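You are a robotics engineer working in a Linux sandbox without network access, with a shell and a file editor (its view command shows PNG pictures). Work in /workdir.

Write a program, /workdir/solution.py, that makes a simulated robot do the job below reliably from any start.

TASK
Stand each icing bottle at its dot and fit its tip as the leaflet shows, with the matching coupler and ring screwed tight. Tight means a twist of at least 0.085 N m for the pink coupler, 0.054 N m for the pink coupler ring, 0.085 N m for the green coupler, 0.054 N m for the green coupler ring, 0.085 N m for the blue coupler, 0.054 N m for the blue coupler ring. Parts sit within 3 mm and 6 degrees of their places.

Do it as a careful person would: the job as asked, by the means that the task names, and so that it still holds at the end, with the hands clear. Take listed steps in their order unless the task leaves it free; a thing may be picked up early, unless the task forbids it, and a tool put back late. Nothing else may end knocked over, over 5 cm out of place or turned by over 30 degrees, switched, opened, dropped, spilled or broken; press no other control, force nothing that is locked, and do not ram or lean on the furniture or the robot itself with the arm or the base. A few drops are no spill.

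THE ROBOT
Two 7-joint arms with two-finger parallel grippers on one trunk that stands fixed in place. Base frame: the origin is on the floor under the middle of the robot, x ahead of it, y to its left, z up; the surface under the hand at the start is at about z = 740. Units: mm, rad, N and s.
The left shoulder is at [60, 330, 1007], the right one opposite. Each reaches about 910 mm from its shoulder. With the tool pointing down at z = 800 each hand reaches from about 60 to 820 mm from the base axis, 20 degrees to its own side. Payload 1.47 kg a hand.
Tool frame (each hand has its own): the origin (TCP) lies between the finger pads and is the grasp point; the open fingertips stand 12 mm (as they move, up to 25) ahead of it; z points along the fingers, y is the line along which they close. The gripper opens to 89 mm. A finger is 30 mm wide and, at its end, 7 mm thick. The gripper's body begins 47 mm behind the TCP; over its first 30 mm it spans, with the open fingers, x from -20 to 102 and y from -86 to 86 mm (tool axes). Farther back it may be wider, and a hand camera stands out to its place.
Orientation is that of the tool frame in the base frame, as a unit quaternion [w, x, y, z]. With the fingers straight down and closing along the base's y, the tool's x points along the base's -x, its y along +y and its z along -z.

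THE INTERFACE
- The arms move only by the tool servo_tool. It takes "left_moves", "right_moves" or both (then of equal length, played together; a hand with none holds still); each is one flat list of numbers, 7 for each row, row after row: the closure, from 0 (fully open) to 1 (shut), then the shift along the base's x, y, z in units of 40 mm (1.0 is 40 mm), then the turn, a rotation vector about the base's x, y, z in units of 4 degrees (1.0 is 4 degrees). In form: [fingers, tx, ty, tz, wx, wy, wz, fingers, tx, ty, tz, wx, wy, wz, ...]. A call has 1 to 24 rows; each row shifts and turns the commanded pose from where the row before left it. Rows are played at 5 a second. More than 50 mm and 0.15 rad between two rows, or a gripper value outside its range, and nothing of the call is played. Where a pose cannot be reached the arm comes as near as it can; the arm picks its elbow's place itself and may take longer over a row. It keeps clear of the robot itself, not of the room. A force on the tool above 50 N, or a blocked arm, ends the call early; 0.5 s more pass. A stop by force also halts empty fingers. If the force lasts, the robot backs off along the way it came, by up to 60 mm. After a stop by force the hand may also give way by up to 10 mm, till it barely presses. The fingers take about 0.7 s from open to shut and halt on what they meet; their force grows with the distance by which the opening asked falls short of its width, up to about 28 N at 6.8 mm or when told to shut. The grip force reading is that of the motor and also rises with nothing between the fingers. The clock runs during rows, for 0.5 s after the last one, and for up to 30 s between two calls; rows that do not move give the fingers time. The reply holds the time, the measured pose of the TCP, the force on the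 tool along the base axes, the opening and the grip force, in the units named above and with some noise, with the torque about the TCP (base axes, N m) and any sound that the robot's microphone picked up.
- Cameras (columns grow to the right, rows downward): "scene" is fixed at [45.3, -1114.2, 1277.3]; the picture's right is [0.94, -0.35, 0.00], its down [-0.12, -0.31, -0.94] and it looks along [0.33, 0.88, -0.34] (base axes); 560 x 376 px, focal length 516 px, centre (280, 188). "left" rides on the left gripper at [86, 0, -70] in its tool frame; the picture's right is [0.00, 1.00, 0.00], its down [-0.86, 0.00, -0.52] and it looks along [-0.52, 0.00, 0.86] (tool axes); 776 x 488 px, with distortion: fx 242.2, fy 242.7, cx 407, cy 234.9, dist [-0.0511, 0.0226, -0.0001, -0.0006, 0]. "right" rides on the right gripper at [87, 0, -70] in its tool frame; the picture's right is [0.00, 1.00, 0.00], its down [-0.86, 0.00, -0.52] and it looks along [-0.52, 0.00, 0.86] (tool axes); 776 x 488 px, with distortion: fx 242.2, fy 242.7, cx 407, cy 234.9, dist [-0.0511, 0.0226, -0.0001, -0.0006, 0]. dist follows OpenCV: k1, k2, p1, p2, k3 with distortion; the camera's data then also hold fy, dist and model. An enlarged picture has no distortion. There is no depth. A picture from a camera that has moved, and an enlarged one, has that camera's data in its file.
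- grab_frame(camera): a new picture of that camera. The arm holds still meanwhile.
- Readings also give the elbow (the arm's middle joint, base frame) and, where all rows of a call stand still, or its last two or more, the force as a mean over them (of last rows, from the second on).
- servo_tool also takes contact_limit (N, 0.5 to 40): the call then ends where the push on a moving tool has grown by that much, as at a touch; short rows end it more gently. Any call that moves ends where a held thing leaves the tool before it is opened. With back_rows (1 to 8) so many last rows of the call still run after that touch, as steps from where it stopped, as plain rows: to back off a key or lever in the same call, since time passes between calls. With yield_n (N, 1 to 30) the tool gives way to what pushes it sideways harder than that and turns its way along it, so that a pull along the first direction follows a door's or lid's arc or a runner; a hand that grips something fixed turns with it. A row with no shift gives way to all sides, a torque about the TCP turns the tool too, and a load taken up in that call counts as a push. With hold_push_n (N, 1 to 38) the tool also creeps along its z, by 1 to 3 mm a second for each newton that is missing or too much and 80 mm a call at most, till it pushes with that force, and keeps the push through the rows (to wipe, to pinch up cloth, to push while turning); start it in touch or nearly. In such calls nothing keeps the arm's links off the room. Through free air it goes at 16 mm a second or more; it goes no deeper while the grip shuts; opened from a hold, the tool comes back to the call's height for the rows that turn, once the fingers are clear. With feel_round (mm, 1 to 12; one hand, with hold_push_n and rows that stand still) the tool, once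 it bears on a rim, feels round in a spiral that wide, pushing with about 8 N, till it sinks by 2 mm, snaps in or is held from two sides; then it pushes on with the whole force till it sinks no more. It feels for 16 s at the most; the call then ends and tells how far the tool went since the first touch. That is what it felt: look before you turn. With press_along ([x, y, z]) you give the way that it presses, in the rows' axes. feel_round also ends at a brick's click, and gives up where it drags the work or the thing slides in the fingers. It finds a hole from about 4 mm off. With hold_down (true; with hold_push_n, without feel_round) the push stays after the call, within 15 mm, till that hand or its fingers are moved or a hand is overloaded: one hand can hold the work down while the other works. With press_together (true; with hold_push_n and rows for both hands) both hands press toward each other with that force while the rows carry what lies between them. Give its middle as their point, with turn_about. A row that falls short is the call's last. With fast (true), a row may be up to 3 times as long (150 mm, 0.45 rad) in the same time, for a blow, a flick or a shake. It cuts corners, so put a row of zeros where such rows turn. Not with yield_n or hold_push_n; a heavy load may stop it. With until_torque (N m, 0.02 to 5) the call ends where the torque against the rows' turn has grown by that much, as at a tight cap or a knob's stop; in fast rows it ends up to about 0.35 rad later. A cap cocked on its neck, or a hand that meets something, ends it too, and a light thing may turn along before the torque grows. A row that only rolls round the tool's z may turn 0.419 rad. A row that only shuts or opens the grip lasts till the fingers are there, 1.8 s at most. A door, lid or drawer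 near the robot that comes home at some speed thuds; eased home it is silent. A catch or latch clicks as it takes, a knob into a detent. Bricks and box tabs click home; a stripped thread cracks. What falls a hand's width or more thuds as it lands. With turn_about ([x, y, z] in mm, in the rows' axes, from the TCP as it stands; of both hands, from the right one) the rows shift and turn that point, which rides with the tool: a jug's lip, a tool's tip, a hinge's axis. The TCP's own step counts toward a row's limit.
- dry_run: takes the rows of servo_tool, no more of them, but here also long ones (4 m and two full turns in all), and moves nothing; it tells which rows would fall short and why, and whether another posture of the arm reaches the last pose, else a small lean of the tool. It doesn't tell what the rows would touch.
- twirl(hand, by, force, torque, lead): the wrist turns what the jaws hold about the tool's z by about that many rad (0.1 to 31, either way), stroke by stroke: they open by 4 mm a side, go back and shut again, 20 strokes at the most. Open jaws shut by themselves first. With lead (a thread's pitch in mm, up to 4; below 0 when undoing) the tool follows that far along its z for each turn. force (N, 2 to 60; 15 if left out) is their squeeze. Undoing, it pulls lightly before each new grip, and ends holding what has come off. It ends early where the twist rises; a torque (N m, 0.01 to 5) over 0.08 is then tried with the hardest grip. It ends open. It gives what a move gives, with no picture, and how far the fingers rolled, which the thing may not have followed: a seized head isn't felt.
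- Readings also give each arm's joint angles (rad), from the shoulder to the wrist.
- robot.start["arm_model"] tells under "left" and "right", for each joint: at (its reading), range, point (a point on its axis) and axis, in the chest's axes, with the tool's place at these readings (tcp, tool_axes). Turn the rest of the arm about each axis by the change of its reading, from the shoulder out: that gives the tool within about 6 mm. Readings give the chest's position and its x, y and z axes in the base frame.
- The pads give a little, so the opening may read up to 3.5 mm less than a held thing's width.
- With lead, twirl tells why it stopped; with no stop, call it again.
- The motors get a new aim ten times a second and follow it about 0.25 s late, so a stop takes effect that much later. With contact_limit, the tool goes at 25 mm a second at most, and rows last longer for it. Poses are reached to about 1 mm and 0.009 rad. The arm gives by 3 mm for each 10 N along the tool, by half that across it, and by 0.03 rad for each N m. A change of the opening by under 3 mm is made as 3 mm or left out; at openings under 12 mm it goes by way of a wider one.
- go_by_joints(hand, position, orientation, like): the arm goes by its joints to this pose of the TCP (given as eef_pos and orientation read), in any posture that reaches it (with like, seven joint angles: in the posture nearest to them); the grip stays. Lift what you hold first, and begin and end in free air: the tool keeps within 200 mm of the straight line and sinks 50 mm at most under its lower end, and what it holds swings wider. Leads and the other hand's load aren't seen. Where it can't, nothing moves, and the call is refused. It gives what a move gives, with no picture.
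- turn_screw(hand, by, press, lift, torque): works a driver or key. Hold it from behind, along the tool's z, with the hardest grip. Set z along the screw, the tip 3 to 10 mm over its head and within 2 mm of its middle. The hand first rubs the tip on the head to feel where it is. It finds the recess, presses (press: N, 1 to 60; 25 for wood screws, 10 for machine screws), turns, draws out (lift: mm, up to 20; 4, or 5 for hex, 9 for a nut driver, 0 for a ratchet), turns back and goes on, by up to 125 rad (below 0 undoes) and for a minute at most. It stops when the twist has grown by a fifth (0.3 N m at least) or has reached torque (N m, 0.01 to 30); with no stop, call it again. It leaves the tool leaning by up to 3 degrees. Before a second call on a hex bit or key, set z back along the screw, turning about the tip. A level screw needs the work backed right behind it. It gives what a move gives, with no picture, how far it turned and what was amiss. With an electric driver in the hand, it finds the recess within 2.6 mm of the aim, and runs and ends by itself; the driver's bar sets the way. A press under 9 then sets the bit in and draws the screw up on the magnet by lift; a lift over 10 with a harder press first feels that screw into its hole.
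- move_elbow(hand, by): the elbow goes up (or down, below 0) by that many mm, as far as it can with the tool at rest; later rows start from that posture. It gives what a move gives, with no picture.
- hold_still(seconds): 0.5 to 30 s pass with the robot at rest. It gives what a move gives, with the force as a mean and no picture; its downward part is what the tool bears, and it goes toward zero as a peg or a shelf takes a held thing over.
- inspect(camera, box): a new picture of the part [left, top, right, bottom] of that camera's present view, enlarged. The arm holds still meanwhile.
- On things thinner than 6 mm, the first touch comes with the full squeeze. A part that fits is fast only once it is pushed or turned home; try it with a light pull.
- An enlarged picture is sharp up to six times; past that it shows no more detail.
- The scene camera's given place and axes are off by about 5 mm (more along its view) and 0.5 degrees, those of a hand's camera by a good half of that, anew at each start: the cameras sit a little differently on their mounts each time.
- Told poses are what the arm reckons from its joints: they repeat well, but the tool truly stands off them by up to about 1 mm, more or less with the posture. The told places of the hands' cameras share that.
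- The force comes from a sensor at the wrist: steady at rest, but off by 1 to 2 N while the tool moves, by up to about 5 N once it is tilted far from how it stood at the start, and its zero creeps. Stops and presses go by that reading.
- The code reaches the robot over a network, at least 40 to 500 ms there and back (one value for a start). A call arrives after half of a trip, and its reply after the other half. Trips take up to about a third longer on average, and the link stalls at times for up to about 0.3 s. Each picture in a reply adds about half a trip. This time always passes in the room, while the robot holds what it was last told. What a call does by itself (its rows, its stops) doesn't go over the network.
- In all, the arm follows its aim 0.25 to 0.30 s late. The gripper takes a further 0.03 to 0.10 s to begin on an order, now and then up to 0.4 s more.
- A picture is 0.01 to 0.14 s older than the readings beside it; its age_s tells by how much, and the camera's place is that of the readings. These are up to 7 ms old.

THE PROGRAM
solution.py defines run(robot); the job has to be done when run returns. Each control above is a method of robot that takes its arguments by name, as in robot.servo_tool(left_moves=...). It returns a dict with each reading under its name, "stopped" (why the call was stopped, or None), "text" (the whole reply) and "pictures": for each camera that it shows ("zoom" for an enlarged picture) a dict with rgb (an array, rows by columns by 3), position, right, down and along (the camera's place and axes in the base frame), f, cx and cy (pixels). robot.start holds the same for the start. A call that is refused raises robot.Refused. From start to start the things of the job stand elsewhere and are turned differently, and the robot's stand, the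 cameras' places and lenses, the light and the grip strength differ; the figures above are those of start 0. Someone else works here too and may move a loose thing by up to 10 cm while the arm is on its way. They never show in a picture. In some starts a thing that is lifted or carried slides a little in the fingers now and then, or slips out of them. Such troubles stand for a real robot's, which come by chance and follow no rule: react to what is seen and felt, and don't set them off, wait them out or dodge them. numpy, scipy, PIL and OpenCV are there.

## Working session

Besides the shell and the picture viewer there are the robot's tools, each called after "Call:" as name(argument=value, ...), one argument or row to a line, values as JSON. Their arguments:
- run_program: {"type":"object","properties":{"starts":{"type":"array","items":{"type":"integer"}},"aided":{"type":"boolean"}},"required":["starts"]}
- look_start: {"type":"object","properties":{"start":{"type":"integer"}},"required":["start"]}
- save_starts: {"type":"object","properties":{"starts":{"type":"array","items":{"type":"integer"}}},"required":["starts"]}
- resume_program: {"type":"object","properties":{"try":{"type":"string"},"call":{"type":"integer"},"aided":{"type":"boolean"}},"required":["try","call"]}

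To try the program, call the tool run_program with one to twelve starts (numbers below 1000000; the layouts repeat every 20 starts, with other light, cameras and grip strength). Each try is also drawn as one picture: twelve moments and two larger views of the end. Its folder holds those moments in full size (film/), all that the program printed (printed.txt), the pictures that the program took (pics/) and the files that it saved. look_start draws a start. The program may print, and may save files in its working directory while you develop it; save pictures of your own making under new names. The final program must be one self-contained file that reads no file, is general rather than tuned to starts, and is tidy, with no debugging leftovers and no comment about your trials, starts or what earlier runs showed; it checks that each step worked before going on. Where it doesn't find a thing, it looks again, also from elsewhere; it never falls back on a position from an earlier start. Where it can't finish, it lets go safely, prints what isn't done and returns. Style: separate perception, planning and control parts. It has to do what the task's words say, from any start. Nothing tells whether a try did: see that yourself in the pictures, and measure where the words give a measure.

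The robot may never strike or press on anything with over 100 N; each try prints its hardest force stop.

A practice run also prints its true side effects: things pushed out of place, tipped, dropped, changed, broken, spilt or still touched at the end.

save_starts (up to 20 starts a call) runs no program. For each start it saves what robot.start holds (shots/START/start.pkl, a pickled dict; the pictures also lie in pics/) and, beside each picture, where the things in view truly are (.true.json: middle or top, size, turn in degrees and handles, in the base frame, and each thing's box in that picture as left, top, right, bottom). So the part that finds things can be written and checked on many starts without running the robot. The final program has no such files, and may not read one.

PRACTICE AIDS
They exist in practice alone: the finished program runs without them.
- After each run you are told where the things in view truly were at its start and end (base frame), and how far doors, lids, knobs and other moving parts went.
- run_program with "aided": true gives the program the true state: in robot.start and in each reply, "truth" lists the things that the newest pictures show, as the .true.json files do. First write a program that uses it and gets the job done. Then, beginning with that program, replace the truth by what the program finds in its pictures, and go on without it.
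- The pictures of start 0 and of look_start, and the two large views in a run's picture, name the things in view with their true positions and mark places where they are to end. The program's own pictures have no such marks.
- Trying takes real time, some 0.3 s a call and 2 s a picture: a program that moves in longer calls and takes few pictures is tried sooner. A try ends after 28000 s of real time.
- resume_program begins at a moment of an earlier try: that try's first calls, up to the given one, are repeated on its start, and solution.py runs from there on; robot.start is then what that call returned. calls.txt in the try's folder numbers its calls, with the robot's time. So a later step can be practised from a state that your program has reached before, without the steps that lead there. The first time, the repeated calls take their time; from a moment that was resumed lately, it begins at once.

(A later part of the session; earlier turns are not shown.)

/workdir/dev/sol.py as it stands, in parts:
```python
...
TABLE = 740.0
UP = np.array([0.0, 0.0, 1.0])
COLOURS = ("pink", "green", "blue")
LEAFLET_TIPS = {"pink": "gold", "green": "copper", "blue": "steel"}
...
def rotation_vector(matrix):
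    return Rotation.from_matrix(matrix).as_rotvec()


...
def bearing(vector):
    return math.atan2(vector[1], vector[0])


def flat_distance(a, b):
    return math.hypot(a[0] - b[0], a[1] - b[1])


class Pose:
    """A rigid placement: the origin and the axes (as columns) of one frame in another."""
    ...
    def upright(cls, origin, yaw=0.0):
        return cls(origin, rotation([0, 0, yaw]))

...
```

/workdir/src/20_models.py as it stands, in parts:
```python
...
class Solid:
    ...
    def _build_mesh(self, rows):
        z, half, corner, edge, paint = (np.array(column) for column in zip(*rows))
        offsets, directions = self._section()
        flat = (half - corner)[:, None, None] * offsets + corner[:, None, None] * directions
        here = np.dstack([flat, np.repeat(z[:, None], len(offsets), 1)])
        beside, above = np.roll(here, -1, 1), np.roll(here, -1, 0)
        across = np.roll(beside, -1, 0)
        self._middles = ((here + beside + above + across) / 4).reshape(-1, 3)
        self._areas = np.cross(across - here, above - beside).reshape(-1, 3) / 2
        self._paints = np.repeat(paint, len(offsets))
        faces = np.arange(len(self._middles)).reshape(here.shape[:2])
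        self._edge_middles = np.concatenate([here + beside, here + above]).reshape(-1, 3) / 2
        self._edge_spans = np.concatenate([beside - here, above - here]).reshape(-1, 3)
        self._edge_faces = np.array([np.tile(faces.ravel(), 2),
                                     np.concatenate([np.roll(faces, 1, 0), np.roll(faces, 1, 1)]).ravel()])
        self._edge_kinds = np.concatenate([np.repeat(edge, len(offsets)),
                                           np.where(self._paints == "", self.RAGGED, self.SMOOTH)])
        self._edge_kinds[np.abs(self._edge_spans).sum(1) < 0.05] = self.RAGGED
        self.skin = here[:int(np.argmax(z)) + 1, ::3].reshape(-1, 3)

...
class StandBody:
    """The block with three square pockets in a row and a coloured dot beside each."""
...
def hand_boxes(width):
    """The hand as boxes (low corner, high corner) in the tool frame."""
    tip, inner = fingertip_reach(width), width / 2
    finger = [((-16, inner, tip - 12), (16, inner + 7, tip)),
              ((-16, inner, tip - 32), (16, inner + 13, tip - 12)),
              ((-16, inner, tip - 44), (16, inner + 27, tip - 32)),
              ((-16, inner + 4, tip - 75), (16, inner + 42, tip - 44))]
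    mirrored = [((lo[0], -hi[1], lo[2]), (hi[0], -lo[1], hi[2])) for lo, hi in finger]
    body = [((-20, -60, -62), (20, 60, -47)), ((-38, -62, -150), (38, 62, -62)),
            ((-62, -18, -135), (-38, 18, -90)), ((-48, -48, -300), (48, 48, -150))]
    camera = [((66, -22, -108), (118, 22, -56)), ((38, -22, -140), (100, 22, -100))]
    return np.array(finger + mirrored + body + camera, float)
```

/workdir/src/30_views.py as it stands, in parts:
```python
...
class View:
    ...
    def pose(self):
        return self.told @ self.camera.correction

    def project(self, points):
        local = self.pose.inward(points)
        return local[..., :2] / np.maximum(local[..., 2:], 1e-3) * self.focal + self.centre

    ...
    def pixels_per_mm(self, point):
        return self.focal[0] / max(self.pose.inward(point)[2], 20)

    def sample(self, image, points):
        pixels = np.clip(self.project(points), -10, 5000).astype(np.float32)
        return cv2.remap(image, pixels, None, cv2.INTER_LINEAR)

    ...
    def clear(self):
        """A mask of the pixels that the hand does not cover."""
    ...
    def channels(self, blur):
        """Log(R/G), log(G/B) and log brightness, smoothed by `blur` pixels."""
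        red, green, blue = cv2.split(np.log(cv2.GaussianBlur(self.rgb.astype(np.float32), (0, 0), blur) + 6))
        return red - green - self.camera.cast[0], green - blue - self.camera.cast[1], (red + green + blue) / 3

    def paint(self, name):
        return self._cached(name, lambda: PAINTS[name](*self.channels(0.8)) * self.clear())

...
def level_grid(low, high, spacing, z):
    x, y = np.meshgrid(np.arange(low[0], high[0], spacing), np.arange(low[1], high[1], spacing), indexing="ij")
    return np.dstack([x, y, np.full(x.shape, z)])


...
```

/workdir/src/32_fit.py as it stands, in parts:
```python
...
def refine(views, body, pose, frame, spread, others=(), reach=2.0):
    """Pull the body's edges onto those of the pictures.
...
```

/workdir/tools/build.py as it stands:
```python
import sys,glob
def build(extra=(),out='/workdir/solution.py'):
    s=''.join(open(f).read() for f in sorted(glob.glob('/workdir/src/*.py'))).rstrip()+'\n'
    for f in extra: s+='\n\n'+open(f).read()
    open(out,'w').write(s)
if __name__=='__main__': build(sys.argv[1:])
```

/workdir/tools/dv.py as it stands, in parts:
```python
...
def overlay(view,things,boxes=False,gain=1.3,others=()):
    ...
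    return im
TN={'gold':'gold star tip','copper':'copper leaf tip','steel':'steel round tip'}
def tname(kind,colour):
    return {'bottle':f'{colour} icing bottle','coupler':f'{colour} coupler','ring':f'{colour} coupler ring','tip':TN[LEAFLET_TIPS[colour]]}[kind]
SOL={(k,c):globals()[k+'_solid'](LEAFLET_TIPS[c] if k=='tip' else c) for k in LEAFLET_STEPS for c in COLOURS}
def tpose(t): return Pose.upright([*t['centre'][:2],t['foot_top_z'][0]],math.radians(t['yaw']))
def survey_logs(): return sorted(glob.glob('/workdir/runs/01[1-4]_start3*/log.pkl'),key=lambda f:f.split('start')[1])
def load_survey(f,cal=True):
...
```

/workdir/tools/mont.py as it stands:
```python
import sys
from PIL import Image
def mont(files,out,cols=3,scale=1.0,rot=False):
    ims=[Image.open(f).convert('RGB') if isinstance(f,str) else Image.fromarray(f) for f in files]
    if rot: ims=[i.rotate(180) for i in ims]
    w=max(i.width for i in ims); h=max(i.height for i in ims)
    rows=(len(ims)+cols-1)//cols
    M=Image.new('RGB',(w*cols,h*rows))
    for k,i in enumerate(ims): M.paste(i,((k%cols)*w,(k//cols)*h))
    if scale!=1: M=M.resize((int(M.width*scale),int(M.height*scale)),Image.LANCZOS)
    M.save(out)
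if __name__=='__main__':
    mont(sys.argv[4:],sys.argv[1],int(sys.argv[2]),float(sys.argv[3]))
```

```bash
cd /workdir; cat > dev/t2.py <<'E'
import sys; sys.path.insert(0,'/workdir/tools')
from dv import *
stand=StandBody(COLOURS)
ims=[]
for f in survey_logs():
    S,cams,V,T=load_survey(f); out=[]
    t=T['icing bottle stand']; sp=tpose(t)
    things={k:(SOL[k],tpose(T[tname(*k)])) for k in SOL}
    for s in cams:
        t0=time.time()
        m=refine(V[s],stand,sp,sp,[3,3,3,.02,.02,.03],list(things.values()),3)
        out.append(f'{s} {m.pose.origin-sp.origin} {rotation_vector(m.pose.axes@sp.axes.T)*1000} e{m.edges:.2f} p{m.paint:.2f} {time.time()-t0:.2f}')
        dz=[]
        for k,(b,p) in things.items():
            if (k[0] in('bottle','coupler'))==(s=='left'):
                m=refine(V[s],b,p,p,[3,3,3,0,0,.05*b.square],[v for kk,v in things.items() if kk!=k],2); dz.append(m.pose.origin-p.origin)
        out.append(f'{np.mean(dz,0)}±{np.std(dz,0)}')
    print(f[-11:-8],' '.join(out))
    if len(ims)<4: ims.append(overlay(V['left'][2],[(stand,sp),*things.values()],True)); ims.append(overlay(V['right'][3],[(stand,sp),*things.values()],True))
mont(ims,'view/a.png',2,1.0)
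E
python dev/t2.py
```

```text
300 left [ 0.19  0.3  -1.65] [ 5.92 -1.68  1.02] e0.63 p0.99 0.38 [0.07 1.19 0.19]±[0.42 0.84 1.01] right [-0.3  -0.39 -1.35] [-5.3  -0.3  -3.75] e0.62 p0.99 0.33 [0.05 0.27 0.63]±[0.45 0.24 1.  ]
301 left [-0.2  -2.24 -1.03] [ 0.88 -6.1   9.13] e0.59 p0.67 0.20 [-0.08 -0.79  0.53]±[0.29 0.31 0.7 ] right [-0.12 -0.54 -2.11] [-7.35  1.68  5.88] e0.65 p0.99 0.35 [-0.4  -0.03  0.08]±[0.37 0.22 1.41]
302 left [ 0.5  -1.26 -1.49] [ 3.62 -4.98 -7.52] e0.55 p0.79 0.22 [ 0.19 -0.59  0.78]±[0.51 0.52 0.88] right [ 1.45 -1.14 -1.03] [-1.59 -5.03 -9.69] e0.64 p0.88 0.27 [ 1.02 -1.81  0.29]±[0.19 1.73 0.79]
303 left [ 0.9   0.96 -2.  ] [-0.47 10.88  0.08] e0.61 p0.98 0.29 [0.63 1.22 0.73]±[0.35 0.44 0.48] right [ 0.28  0.66 -1.35] [ 0.84 10.93  1.53] e0.66 p1.00 0.35 [0.25 0.07 1.  ]±[0.73 0.38 1.06]
304 left [ 0.85 -0.71 -1.47] [ 0.37 -4.23  3.49] e0.64 p1.00 0.34 [0.89 0.53 0.24]±[0.99 0.72 0.71] right [-1.    0.84 -1.47] [ 4.11 -0.27  6.08] e0.62 p0.92 0.24 [-0.05  0.41  0.44]±[0.53 0.48 0.9 ]
305 left [-1.17 -0.61 -1.43] [ 5.48  3.84 -8.3 ] e0.62 p0.99 0.28 [0.09 0.01 0.99]±[0.54 0.52 0.79] right [-0.23  0.97 -1.24] [ 6.42  7.69 -6.68] e0.63 p0.96 0.28 [0.14 0.86 0.41]±[0.34 0.54 0.8 ]
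306 left [ 0.27 -0.46 -2.06] [-0.29 -5.47  3.84] e0.62 p0.83 0.20 [-0.31  0.58  0.35]±[0.3  0.26 1.14] right [-0.58  1.47 -1.79] [-3.05  4.74 -1.34] e0.65 p0.98 0.32 [-0.39  0.43  0.18]±[0.43 0.46 1.3 ]
307 left [-0.4  -0.68 -1.  ] [4.14 7.61 4.23] e0.65 p0.96 0.29 [ 0.79 -0.28  0.66]±[0.19 0.36 0.55] right [ 0.18 -0.94 -1.55] [-5.87 -0.48  4.96] e0.65 p1.00 0.27 [ 0.19 -0.45  0.51]±[0.39 0.36 0.91]
308 left [-0.42 -1.19 -1.26] [-0.92  1.35  7.08] e0.63 p0.81 0.16 [ 0.22 -0.37  0.6 ]±[0.26 0.25 0.52] right [-0.47 -0.62 -1.46] [0.73 6.31 6.42] e0.66 p0.99 0.33 [-0.1  -1.03 -1.37]±[0.44 0.28 1.26]
309 left [-1.04  0.71 -1.41] [5.65 9.3  4.46] e0.59 p0.85 0.22 [-0.69  0.11  0.8 ]±[0.24 0.13 0.71] right [ 0.79  0.29 -1.67] [1.51 4.43 3.98] e0.66 p1.00 0.32 [-0.05 -0.07  0.68]±[0.64 0.15 1.42]
310 left [-0.73 -0.51 -1.12] [-2.16  9.82  1.38] e0.65 p0.99 0.28 [-0.19  0.32  0.94]±[0.16 0.36 0.5 ] right [-0.56 -0.06 -1.57] [-2.21 13.7   3.81] e0.64 p0.97 0.38 [-0.04 -0.07 -0.68]±[0.53 0.25 1.91]
311 left [ 0.6  -0.46 -1.94] [ 1.59 -3.49  5.17] e0.64 p0.98 0.24 [0.58 0.27 0.67]±[0.27 0.28 0.84] right [-0.16 -0.4  -1.38] [-4.83  1.64  3.06] e0.64 p0.99 0.31 [-0.01 -0.14 -0.1 ]±[0.4  0.3  0.88]
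312 left [ 0.26 -0.63 -1.63] [ 1.91  1.3  -5.38] e0.64 p0.95 0.29 [0.25 0.26 0.38]±[0.28 0.53 0.67] right [-0.92 -0.08 -1.59] [-0.21  4.06 -3.2 ] e0.61 p0.94 0.27 [-0.68  0.14  0.48]±[0.35 0.24 0.83]
313 left [-0.83 -0.88 -1.72] [ 5.67  1.92 -3.41] e0.67 p0.99 0.28 [-0.26  0.05 -0.  ]±[0.31 0.92 0.82] right [ 0.02 -0.47 -1.17] [-6.45 -6.76 -2.2 ] e0.65 p0.98 0.27 [-0.16  0.06  0.25]±[0.43 0.45 0.42]
314 left [ 0.01 -1.27 -1.96] [ 1.14 -2.61 -2.27] e0.61 p0.84 0.24 [-0.05 -0.21  0.81]±[0.34 0.21 0.55] right [-0.21  0.   -1.28] [-6.94 -0.15 -3.78] e0.64 p0.96 0.29 [ 0.01 -0.72 -0.3 ]±[0.34 1.66 1.  ]
315 left [-0.11  0.28 -1.51] [ 1.51 13.5  -8.06] e0.68 p1.00 0.28 [0.66 0.61 0.65]±[0.16 0.49 0.28] right [-0.21 -0.02 -1.54] [ 0.58 16.81 -9.34] e0.63 p1.00 0.26 [ 0.55 -0.39 -0.51]±[0.46 0.42 0.99]
316 left [ 0.24 -1.42 -1.21] [ 3.23 -1.27 -7.78] e0.67 p0.97 0.31 [ 0.6  -0.34  0.55]±[0.6  0.32 0.55] right [-0.16  0.74 -1.18] [1.86 5.51 0.24] e0.61 p0.92 0.26 [-0.11  1.09  0.17]±[0.68 0.3  0.77]
317 left [-0.2   0.11 -1.  ] [ 0.33 25.32  0.94] e0.59 p0.97 0.24 [-0.3  -0.23  0.24]±[0.76 0.88 1.76] right [ 0.77 -0.78 -1.85] [-4.37 17.35 -0.08] e0.67 p1.00 0.30 [ 0.81 -1.15 -0.18]±[0.34 0.99 0.96]
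318 left [-0.92  0.72 -2.08] [ 0.29 16.47 -7.68] e0.62 p0.99 0.25 [-0.1   1.16  0.61]±[0.63 0.36 0.53] right [ 0.05  1.61 -1.07] [ 3.26 17.43 -4.54] e0.66 p1.00 0.31 [1.03 1.31 0.81]±[0.63 0.3  0.96]
319 left [-0.05  0.04 -1.19] [1.48 0.99 4.62] e0.64 p1.00 0.28 [ 0.02  2.16 -0.41]±[0.52 1.82 1.32] right [ 0.16  1.2  -0.74] [5.04 0.83 7.08] e0.62 p1.00 0.23 [0.58 0.85 0.69]±[0.51 0.42 1.13]
```

View /workdir/view/a.png

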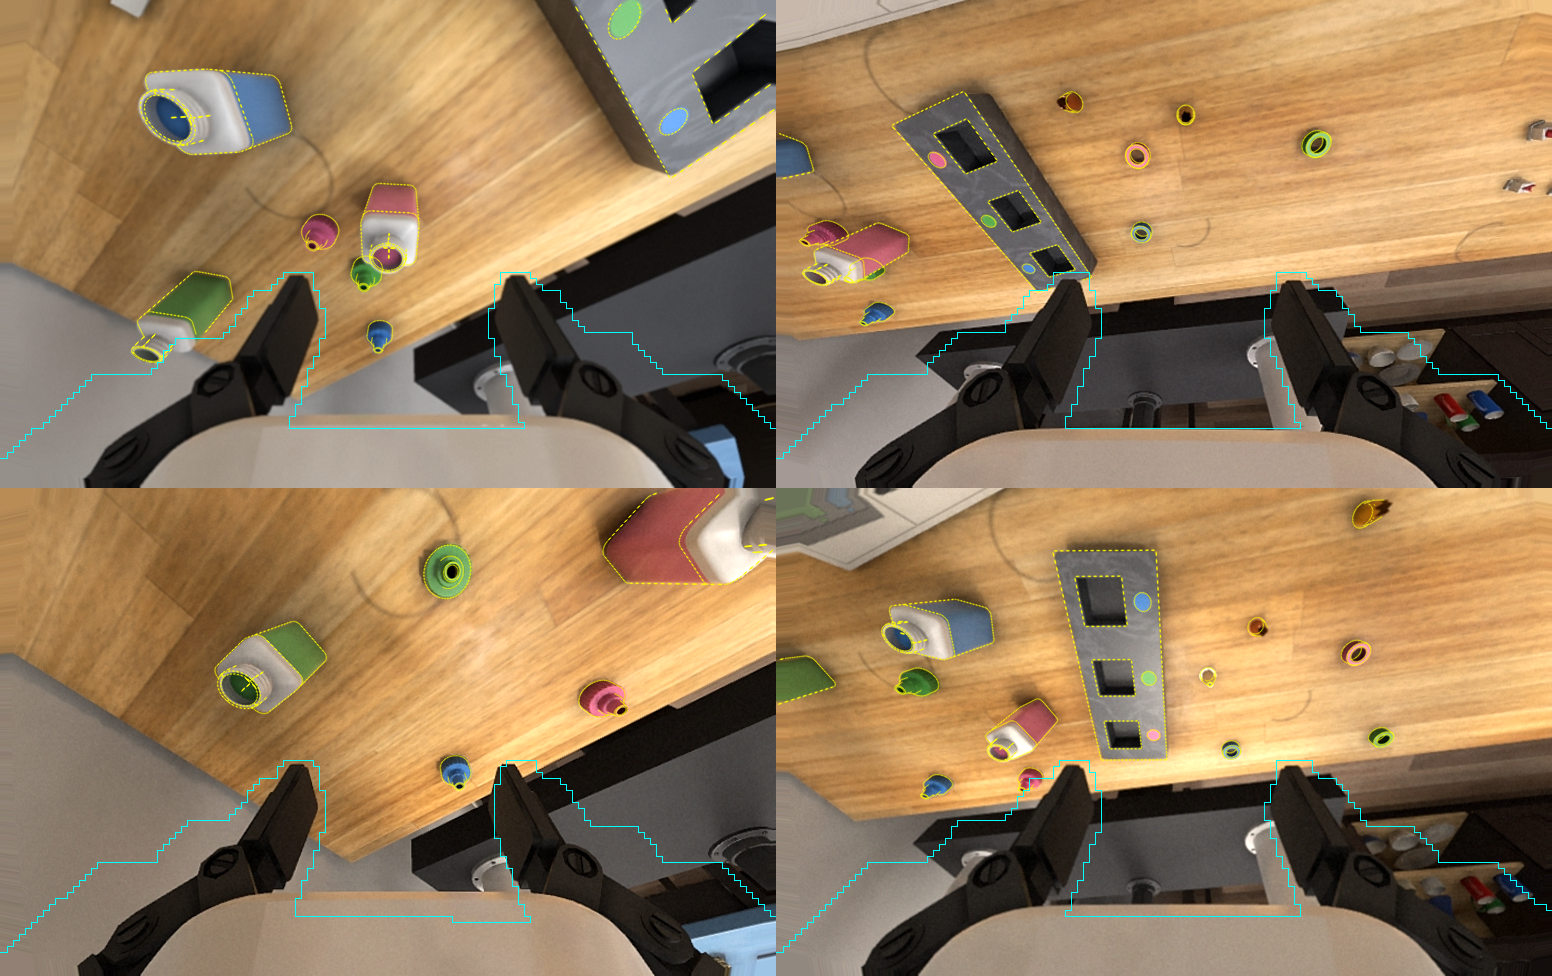

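```bash
cd /workdir; python - <<'E'
s=open('src/20_models.py').read()
s=s.replace("flat = (half - corner)[:, None, None] * offsets","flat = (half - corner + 1e-3)[:, None, None] * offsets")
s=s.replace("body = [((-20, -60, -62), (20, 60, -47)), ((-38, -62, -150), (38, 62, -62)),","body = [((-20, -60, -77), (36, 60, -47)), ((-38, -62, -150), (38, 62, -77)),")
s=s.replace("((-16, inner, tip - 44), (16, inner + 27, tip - 32)),\n              ((-16, inner + 4, tip - 75), (16, inner + 42, tip - 44))]","((-16, inner, tip - 50), (16, inner + 30, tip - 32)),\n              ((-16, inner + 4, tip - 75), (16, inner + 42, tip - 50))]")
open('src/20_models.py','w').write(s)
E
cat > src/34_search.py <<'E'

TABLE_LOW, TABLE_HIGH = (130.0, -780.0), (1030.0, 780.0)


def paint_shares(views, paint, grid):
    """For each point of the grid, the share of the views of it that show the paint there."""
    total, weight = 0, 0.05
    for view in views:
        rays = view.pose.origin - grid
        steepness = np.maximum(rays[..., 2] / np.linalg.norm(rays, axis=2), 0) ** 2
        total = total + steepness * view.sample(view.paint(paint), grid)
        weight = weight + steepness * view.sample(view.clear(), grid)
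    return total / weight


def sightings(views, paint, heights, radius, count):
    """The places where the views agree best on a patch of this paint and size at these heights."""
    spacing = 3.0
    grids = [level_grid(TABLE_LOW, TABLE_HIGH, spacing, z) for z in heights]
    share = np.mean([paint_shares(views, paint, grid) for grid in grids], axis=0)
    core, around = (cv2.GaussianBlur(share, (0, 0), radius / spacing * k) for k in (0.5, 1.6))
    response = core - (1.5 if paint == "steel" else 0.7) * around
    peaks = np.argwhere((response == cv2.dilate(response, np.ones((9, 9)))) & (response > 0.02))
    peaks = sorted(peaks, key=lambda cell: -response[tuple(cell)])
    return [grids[0][tuple(cell)][:2] for cell in peaks[:count]]


def find_stand(views):
    """The stand's body and match, from three dots of different colours in a row; None if not seen."""
    dots = {colour: sightings(views, colour, [TABLE + StandBody.TOP], 9, 5) for colour in COLOURS}
    found = []
    for colours in itertools.permutations(COLOURS):
        for first, middle, last in itertools.product(*(dots[colour] for colour in colours)):
            if abs(flat_distance(first, last) - 2 * StandBody.PITCH) < 10 and flat_distance(first + last, 2 * middle) < 14:
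                row = Pose.upright([*(first + middle + last) / 3, TABLE], bearing(last - first))
                body = StandBody(colours)
                pose = row @ Pose([0, -StandBody.DOT_Y, 0])
                found.append((body, refine(views, body, pose, pose, [4, 4, 0, 0, 0, 0.04], reach=4)))
    found = [(body, match) for body, match in found if match.edges > 0.35 and match.paint > 0.6]
    return max(found, key=lambda entry: entry[1].score, default=None)

E
cat > dev/t3.py <<'E'
import sys; sys.path.insert(0,'/workdir/tools')
from dv import *
for f in survey_logs():
    S,cams,V,T=load_survey(f); out=[]; A=V['left']+V['right']; t0=time.time()
    sp=tpose(T['icing bottle stand']); b,m=find_stand(A)
    out.append(f'{list(b.places)[0]} {np.linalg.norm(m.pose.origin-sp.origin):.1f} {m.edges:.2f} {m.paint:.2f} t{time.time()-t0:.1f}')
    for k in SOL:
        p=tpose(T[tname(*k)]); paint=LEAFLET_TIPS[k[1]] if k[0]=='tip' else k[1]
        hs,r={'bottle':([760,785],22),'coupler':([750,762],16),'ring':([748],15),'tip':([746,758],9)}[k[0]]
        c=sightings(A,paint,hs,r,30); d=[flat_distance(x,p.origin) for x in c]; i=int(np.argmin(d))
        out.append(f'{k[0][0]}{i}:{d[i]:.0f}')
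    print(f[-11:-8],' '.join(out),round(time.time()-t0,1),flush=True)
E
python dev/t3.py
```

```text
300 pink 0.1 0.54 0.98 t1.5 b1:16 b0:16 b1:13 c0:1 c0:2 c0:5 t0:2 t0:1 t12:14 r1:5 r3:8 r3:6 7.4
301 pink 0.9 0.57 0.94 t1.4 b0:4 b1:18 b1:13 c0:1 c0:2 c0:1 t0:4 t0:1 t17:11 r2:7 r1:4 r1:4 7.1
302 pink 1.3 0.60 0.87 t1.3 b0:4 b0:8 b0:12 c0:2 c0:2 c0:2 t0:2 t0:6 t0:20 r1:4 r2:4 r2:5 7.1
303 pink 1.2 0.58 0.96 t1.5 b1:14 b1:9 b0:8 c0:2 c0:3 c0:4 t0:2 t0:0 t4:9 r1:6 r2:5 r2:6 6.8
304 pink 0.3 0.57 0.89 t1.3 b0:14 b0:15 b1:11 c0:2 c0:1 c0:1 t0:2 t0:2 t7:9 r2:4 r2:8 r2:7 6.8
305 pink 0.8 0.57 0.95 t1.4 b0:15 b0:13 b0:11 c0:0 c0:2 c0:1 t0:1 t0:3 t7:11 r3:7 r1:4 r2:5 6.7
306 pink 1.4 0.60 0.97 t1.4 b0:16 b1:11 b1:13 c0:3 c0:2 c0:1 t0:2 t0:3 t2:12 r2:6 r1:4 r1:6 6.7
307 pink 0.9 0.59 0.98 t1.4 b1:15 b0:14 b1:11 c0:1 c0:2 c0:2 t0:1 t0:1 t3:12 r2:4 r2:4 r2:6 6.6
308 pink 0.8 0.63 1.00 t1.3 b0:15 b1:5 b3:4 c0:1 c0:2 c0:2 t0:2 t0:1 t0:11 r1:3 r1:4 r1:1 6.6
309 pink 1.2 0.58 1.00 t1.4 b0:12 b2:17 b1:3 c0:2 c0:1 c0:2 t0:1 t0:4 t2:9 r2:6 r1:1 r1:4 6.8
310 pink 0.2 0.61 0.98 t1.3 b1:18 b1:15 b2:12 c0:2 c0:1 c0:2 t0:1 t0:1 t3:10 r1:4 r1:5 r1:1 6.8
311 pink 0.4 0.57 0.97 t1.3 b1:14 b1:17 b1:15 c0:3 c0:2 c0:3 t0:4 t0:1 t1:10 r1:6 r1:5 r1:5 6.3
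312 pink 0.4 0.54 0.92 t1.4 b0:24 b0:12 b0:14 c0:2 c0:2 c0:4 t0:3 t0:3 t8:13 r2:6 r2:6 r2:8 6.9
313 pink 0.9 0.60 0.95 t1.4 b0:11 b0:17 b1:17 c0:3 c0:2 c0:6 t0:3 t0:1 t11:13 r2:7 r2:6 r3:5 6.6
314 pink 0.3 0.60 0.95 t1.3 b0:10 b1:12 b1:11 c0:0 c0:2 c0:1 t0:7 t0:1 t0:12 r2:6 r1:2 r2:6 7.0
315 pink 0.4 0.60 1.00 t1.5 b0:18 b0:16 b1:4 c0:2 c0:1 c0:1 t0:1 t0:0 t18:72 r2:2 r2:6 r1:4 7.2
316 pink 0.5 0.58 0.93 t1.5 b0:11 b1:12 b1:4 c0:2 c0:2 c0:1 t0:5 t0:2 t9:11 r2:5 r2:8 r2:5 7.3
317 pink 1.4 0.58 0.95 t1.5 b0:8 b1:15 b3:7 c0:4 c0:4 c0:2 t0:3 t0:4 t0:11 r2:4 r2:7 r1:4 7.2
318 pink 1.5 0.59 0.95 t1.4 b0:11 b0:12 b1:13 c0:3 c0:4 c0:3 t0:5 t0:2 t3:12 r2:4 r2:7 r2:4 7.1
319 pink 0.8 0.61 1.00 t1.5 b0:16 b0:11 b1:8 c0:1 c0:2 c0:7 t0:3 t0:4 t14:12 r2:5 r3:4 r1:4 7.2
```

```bash
cd /workdir; cat > dev/t4.py <<'E'
import sys; sys.path.insert(0,'/workdir/tools')
from dv import *
rows=[]
for f in survey_logs()[::2]:
    S,cams,V,T=load_survey(f); p=tpose(T['steel round tip']); row=[]
    for v in V['right']:
        uv=v.project(p.origin+UP*12); s=v.pixels_per_mm(p.origin)
        M=np.array([[s/2,0,uv[0]-s*30],[0,s/2,uv[1]-s*30]])
        a,b,l=v.channels(0.6)
        w=lambda im: cv2.warpAffine(im,M,(120,120),flags=cv2.INTER_CUBIC|cv2.WARP_INVERSE_MAP)
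        row.append(w(v.rgb)); row.append(np.repeat(np.clip(w(b)*350,0,255).astype('u1')[...,None],3,2))
    rows+=row
mont(rows,'view/a.png',12,1.0)
E
python dev/t4.py
```

```text
(no output)
```

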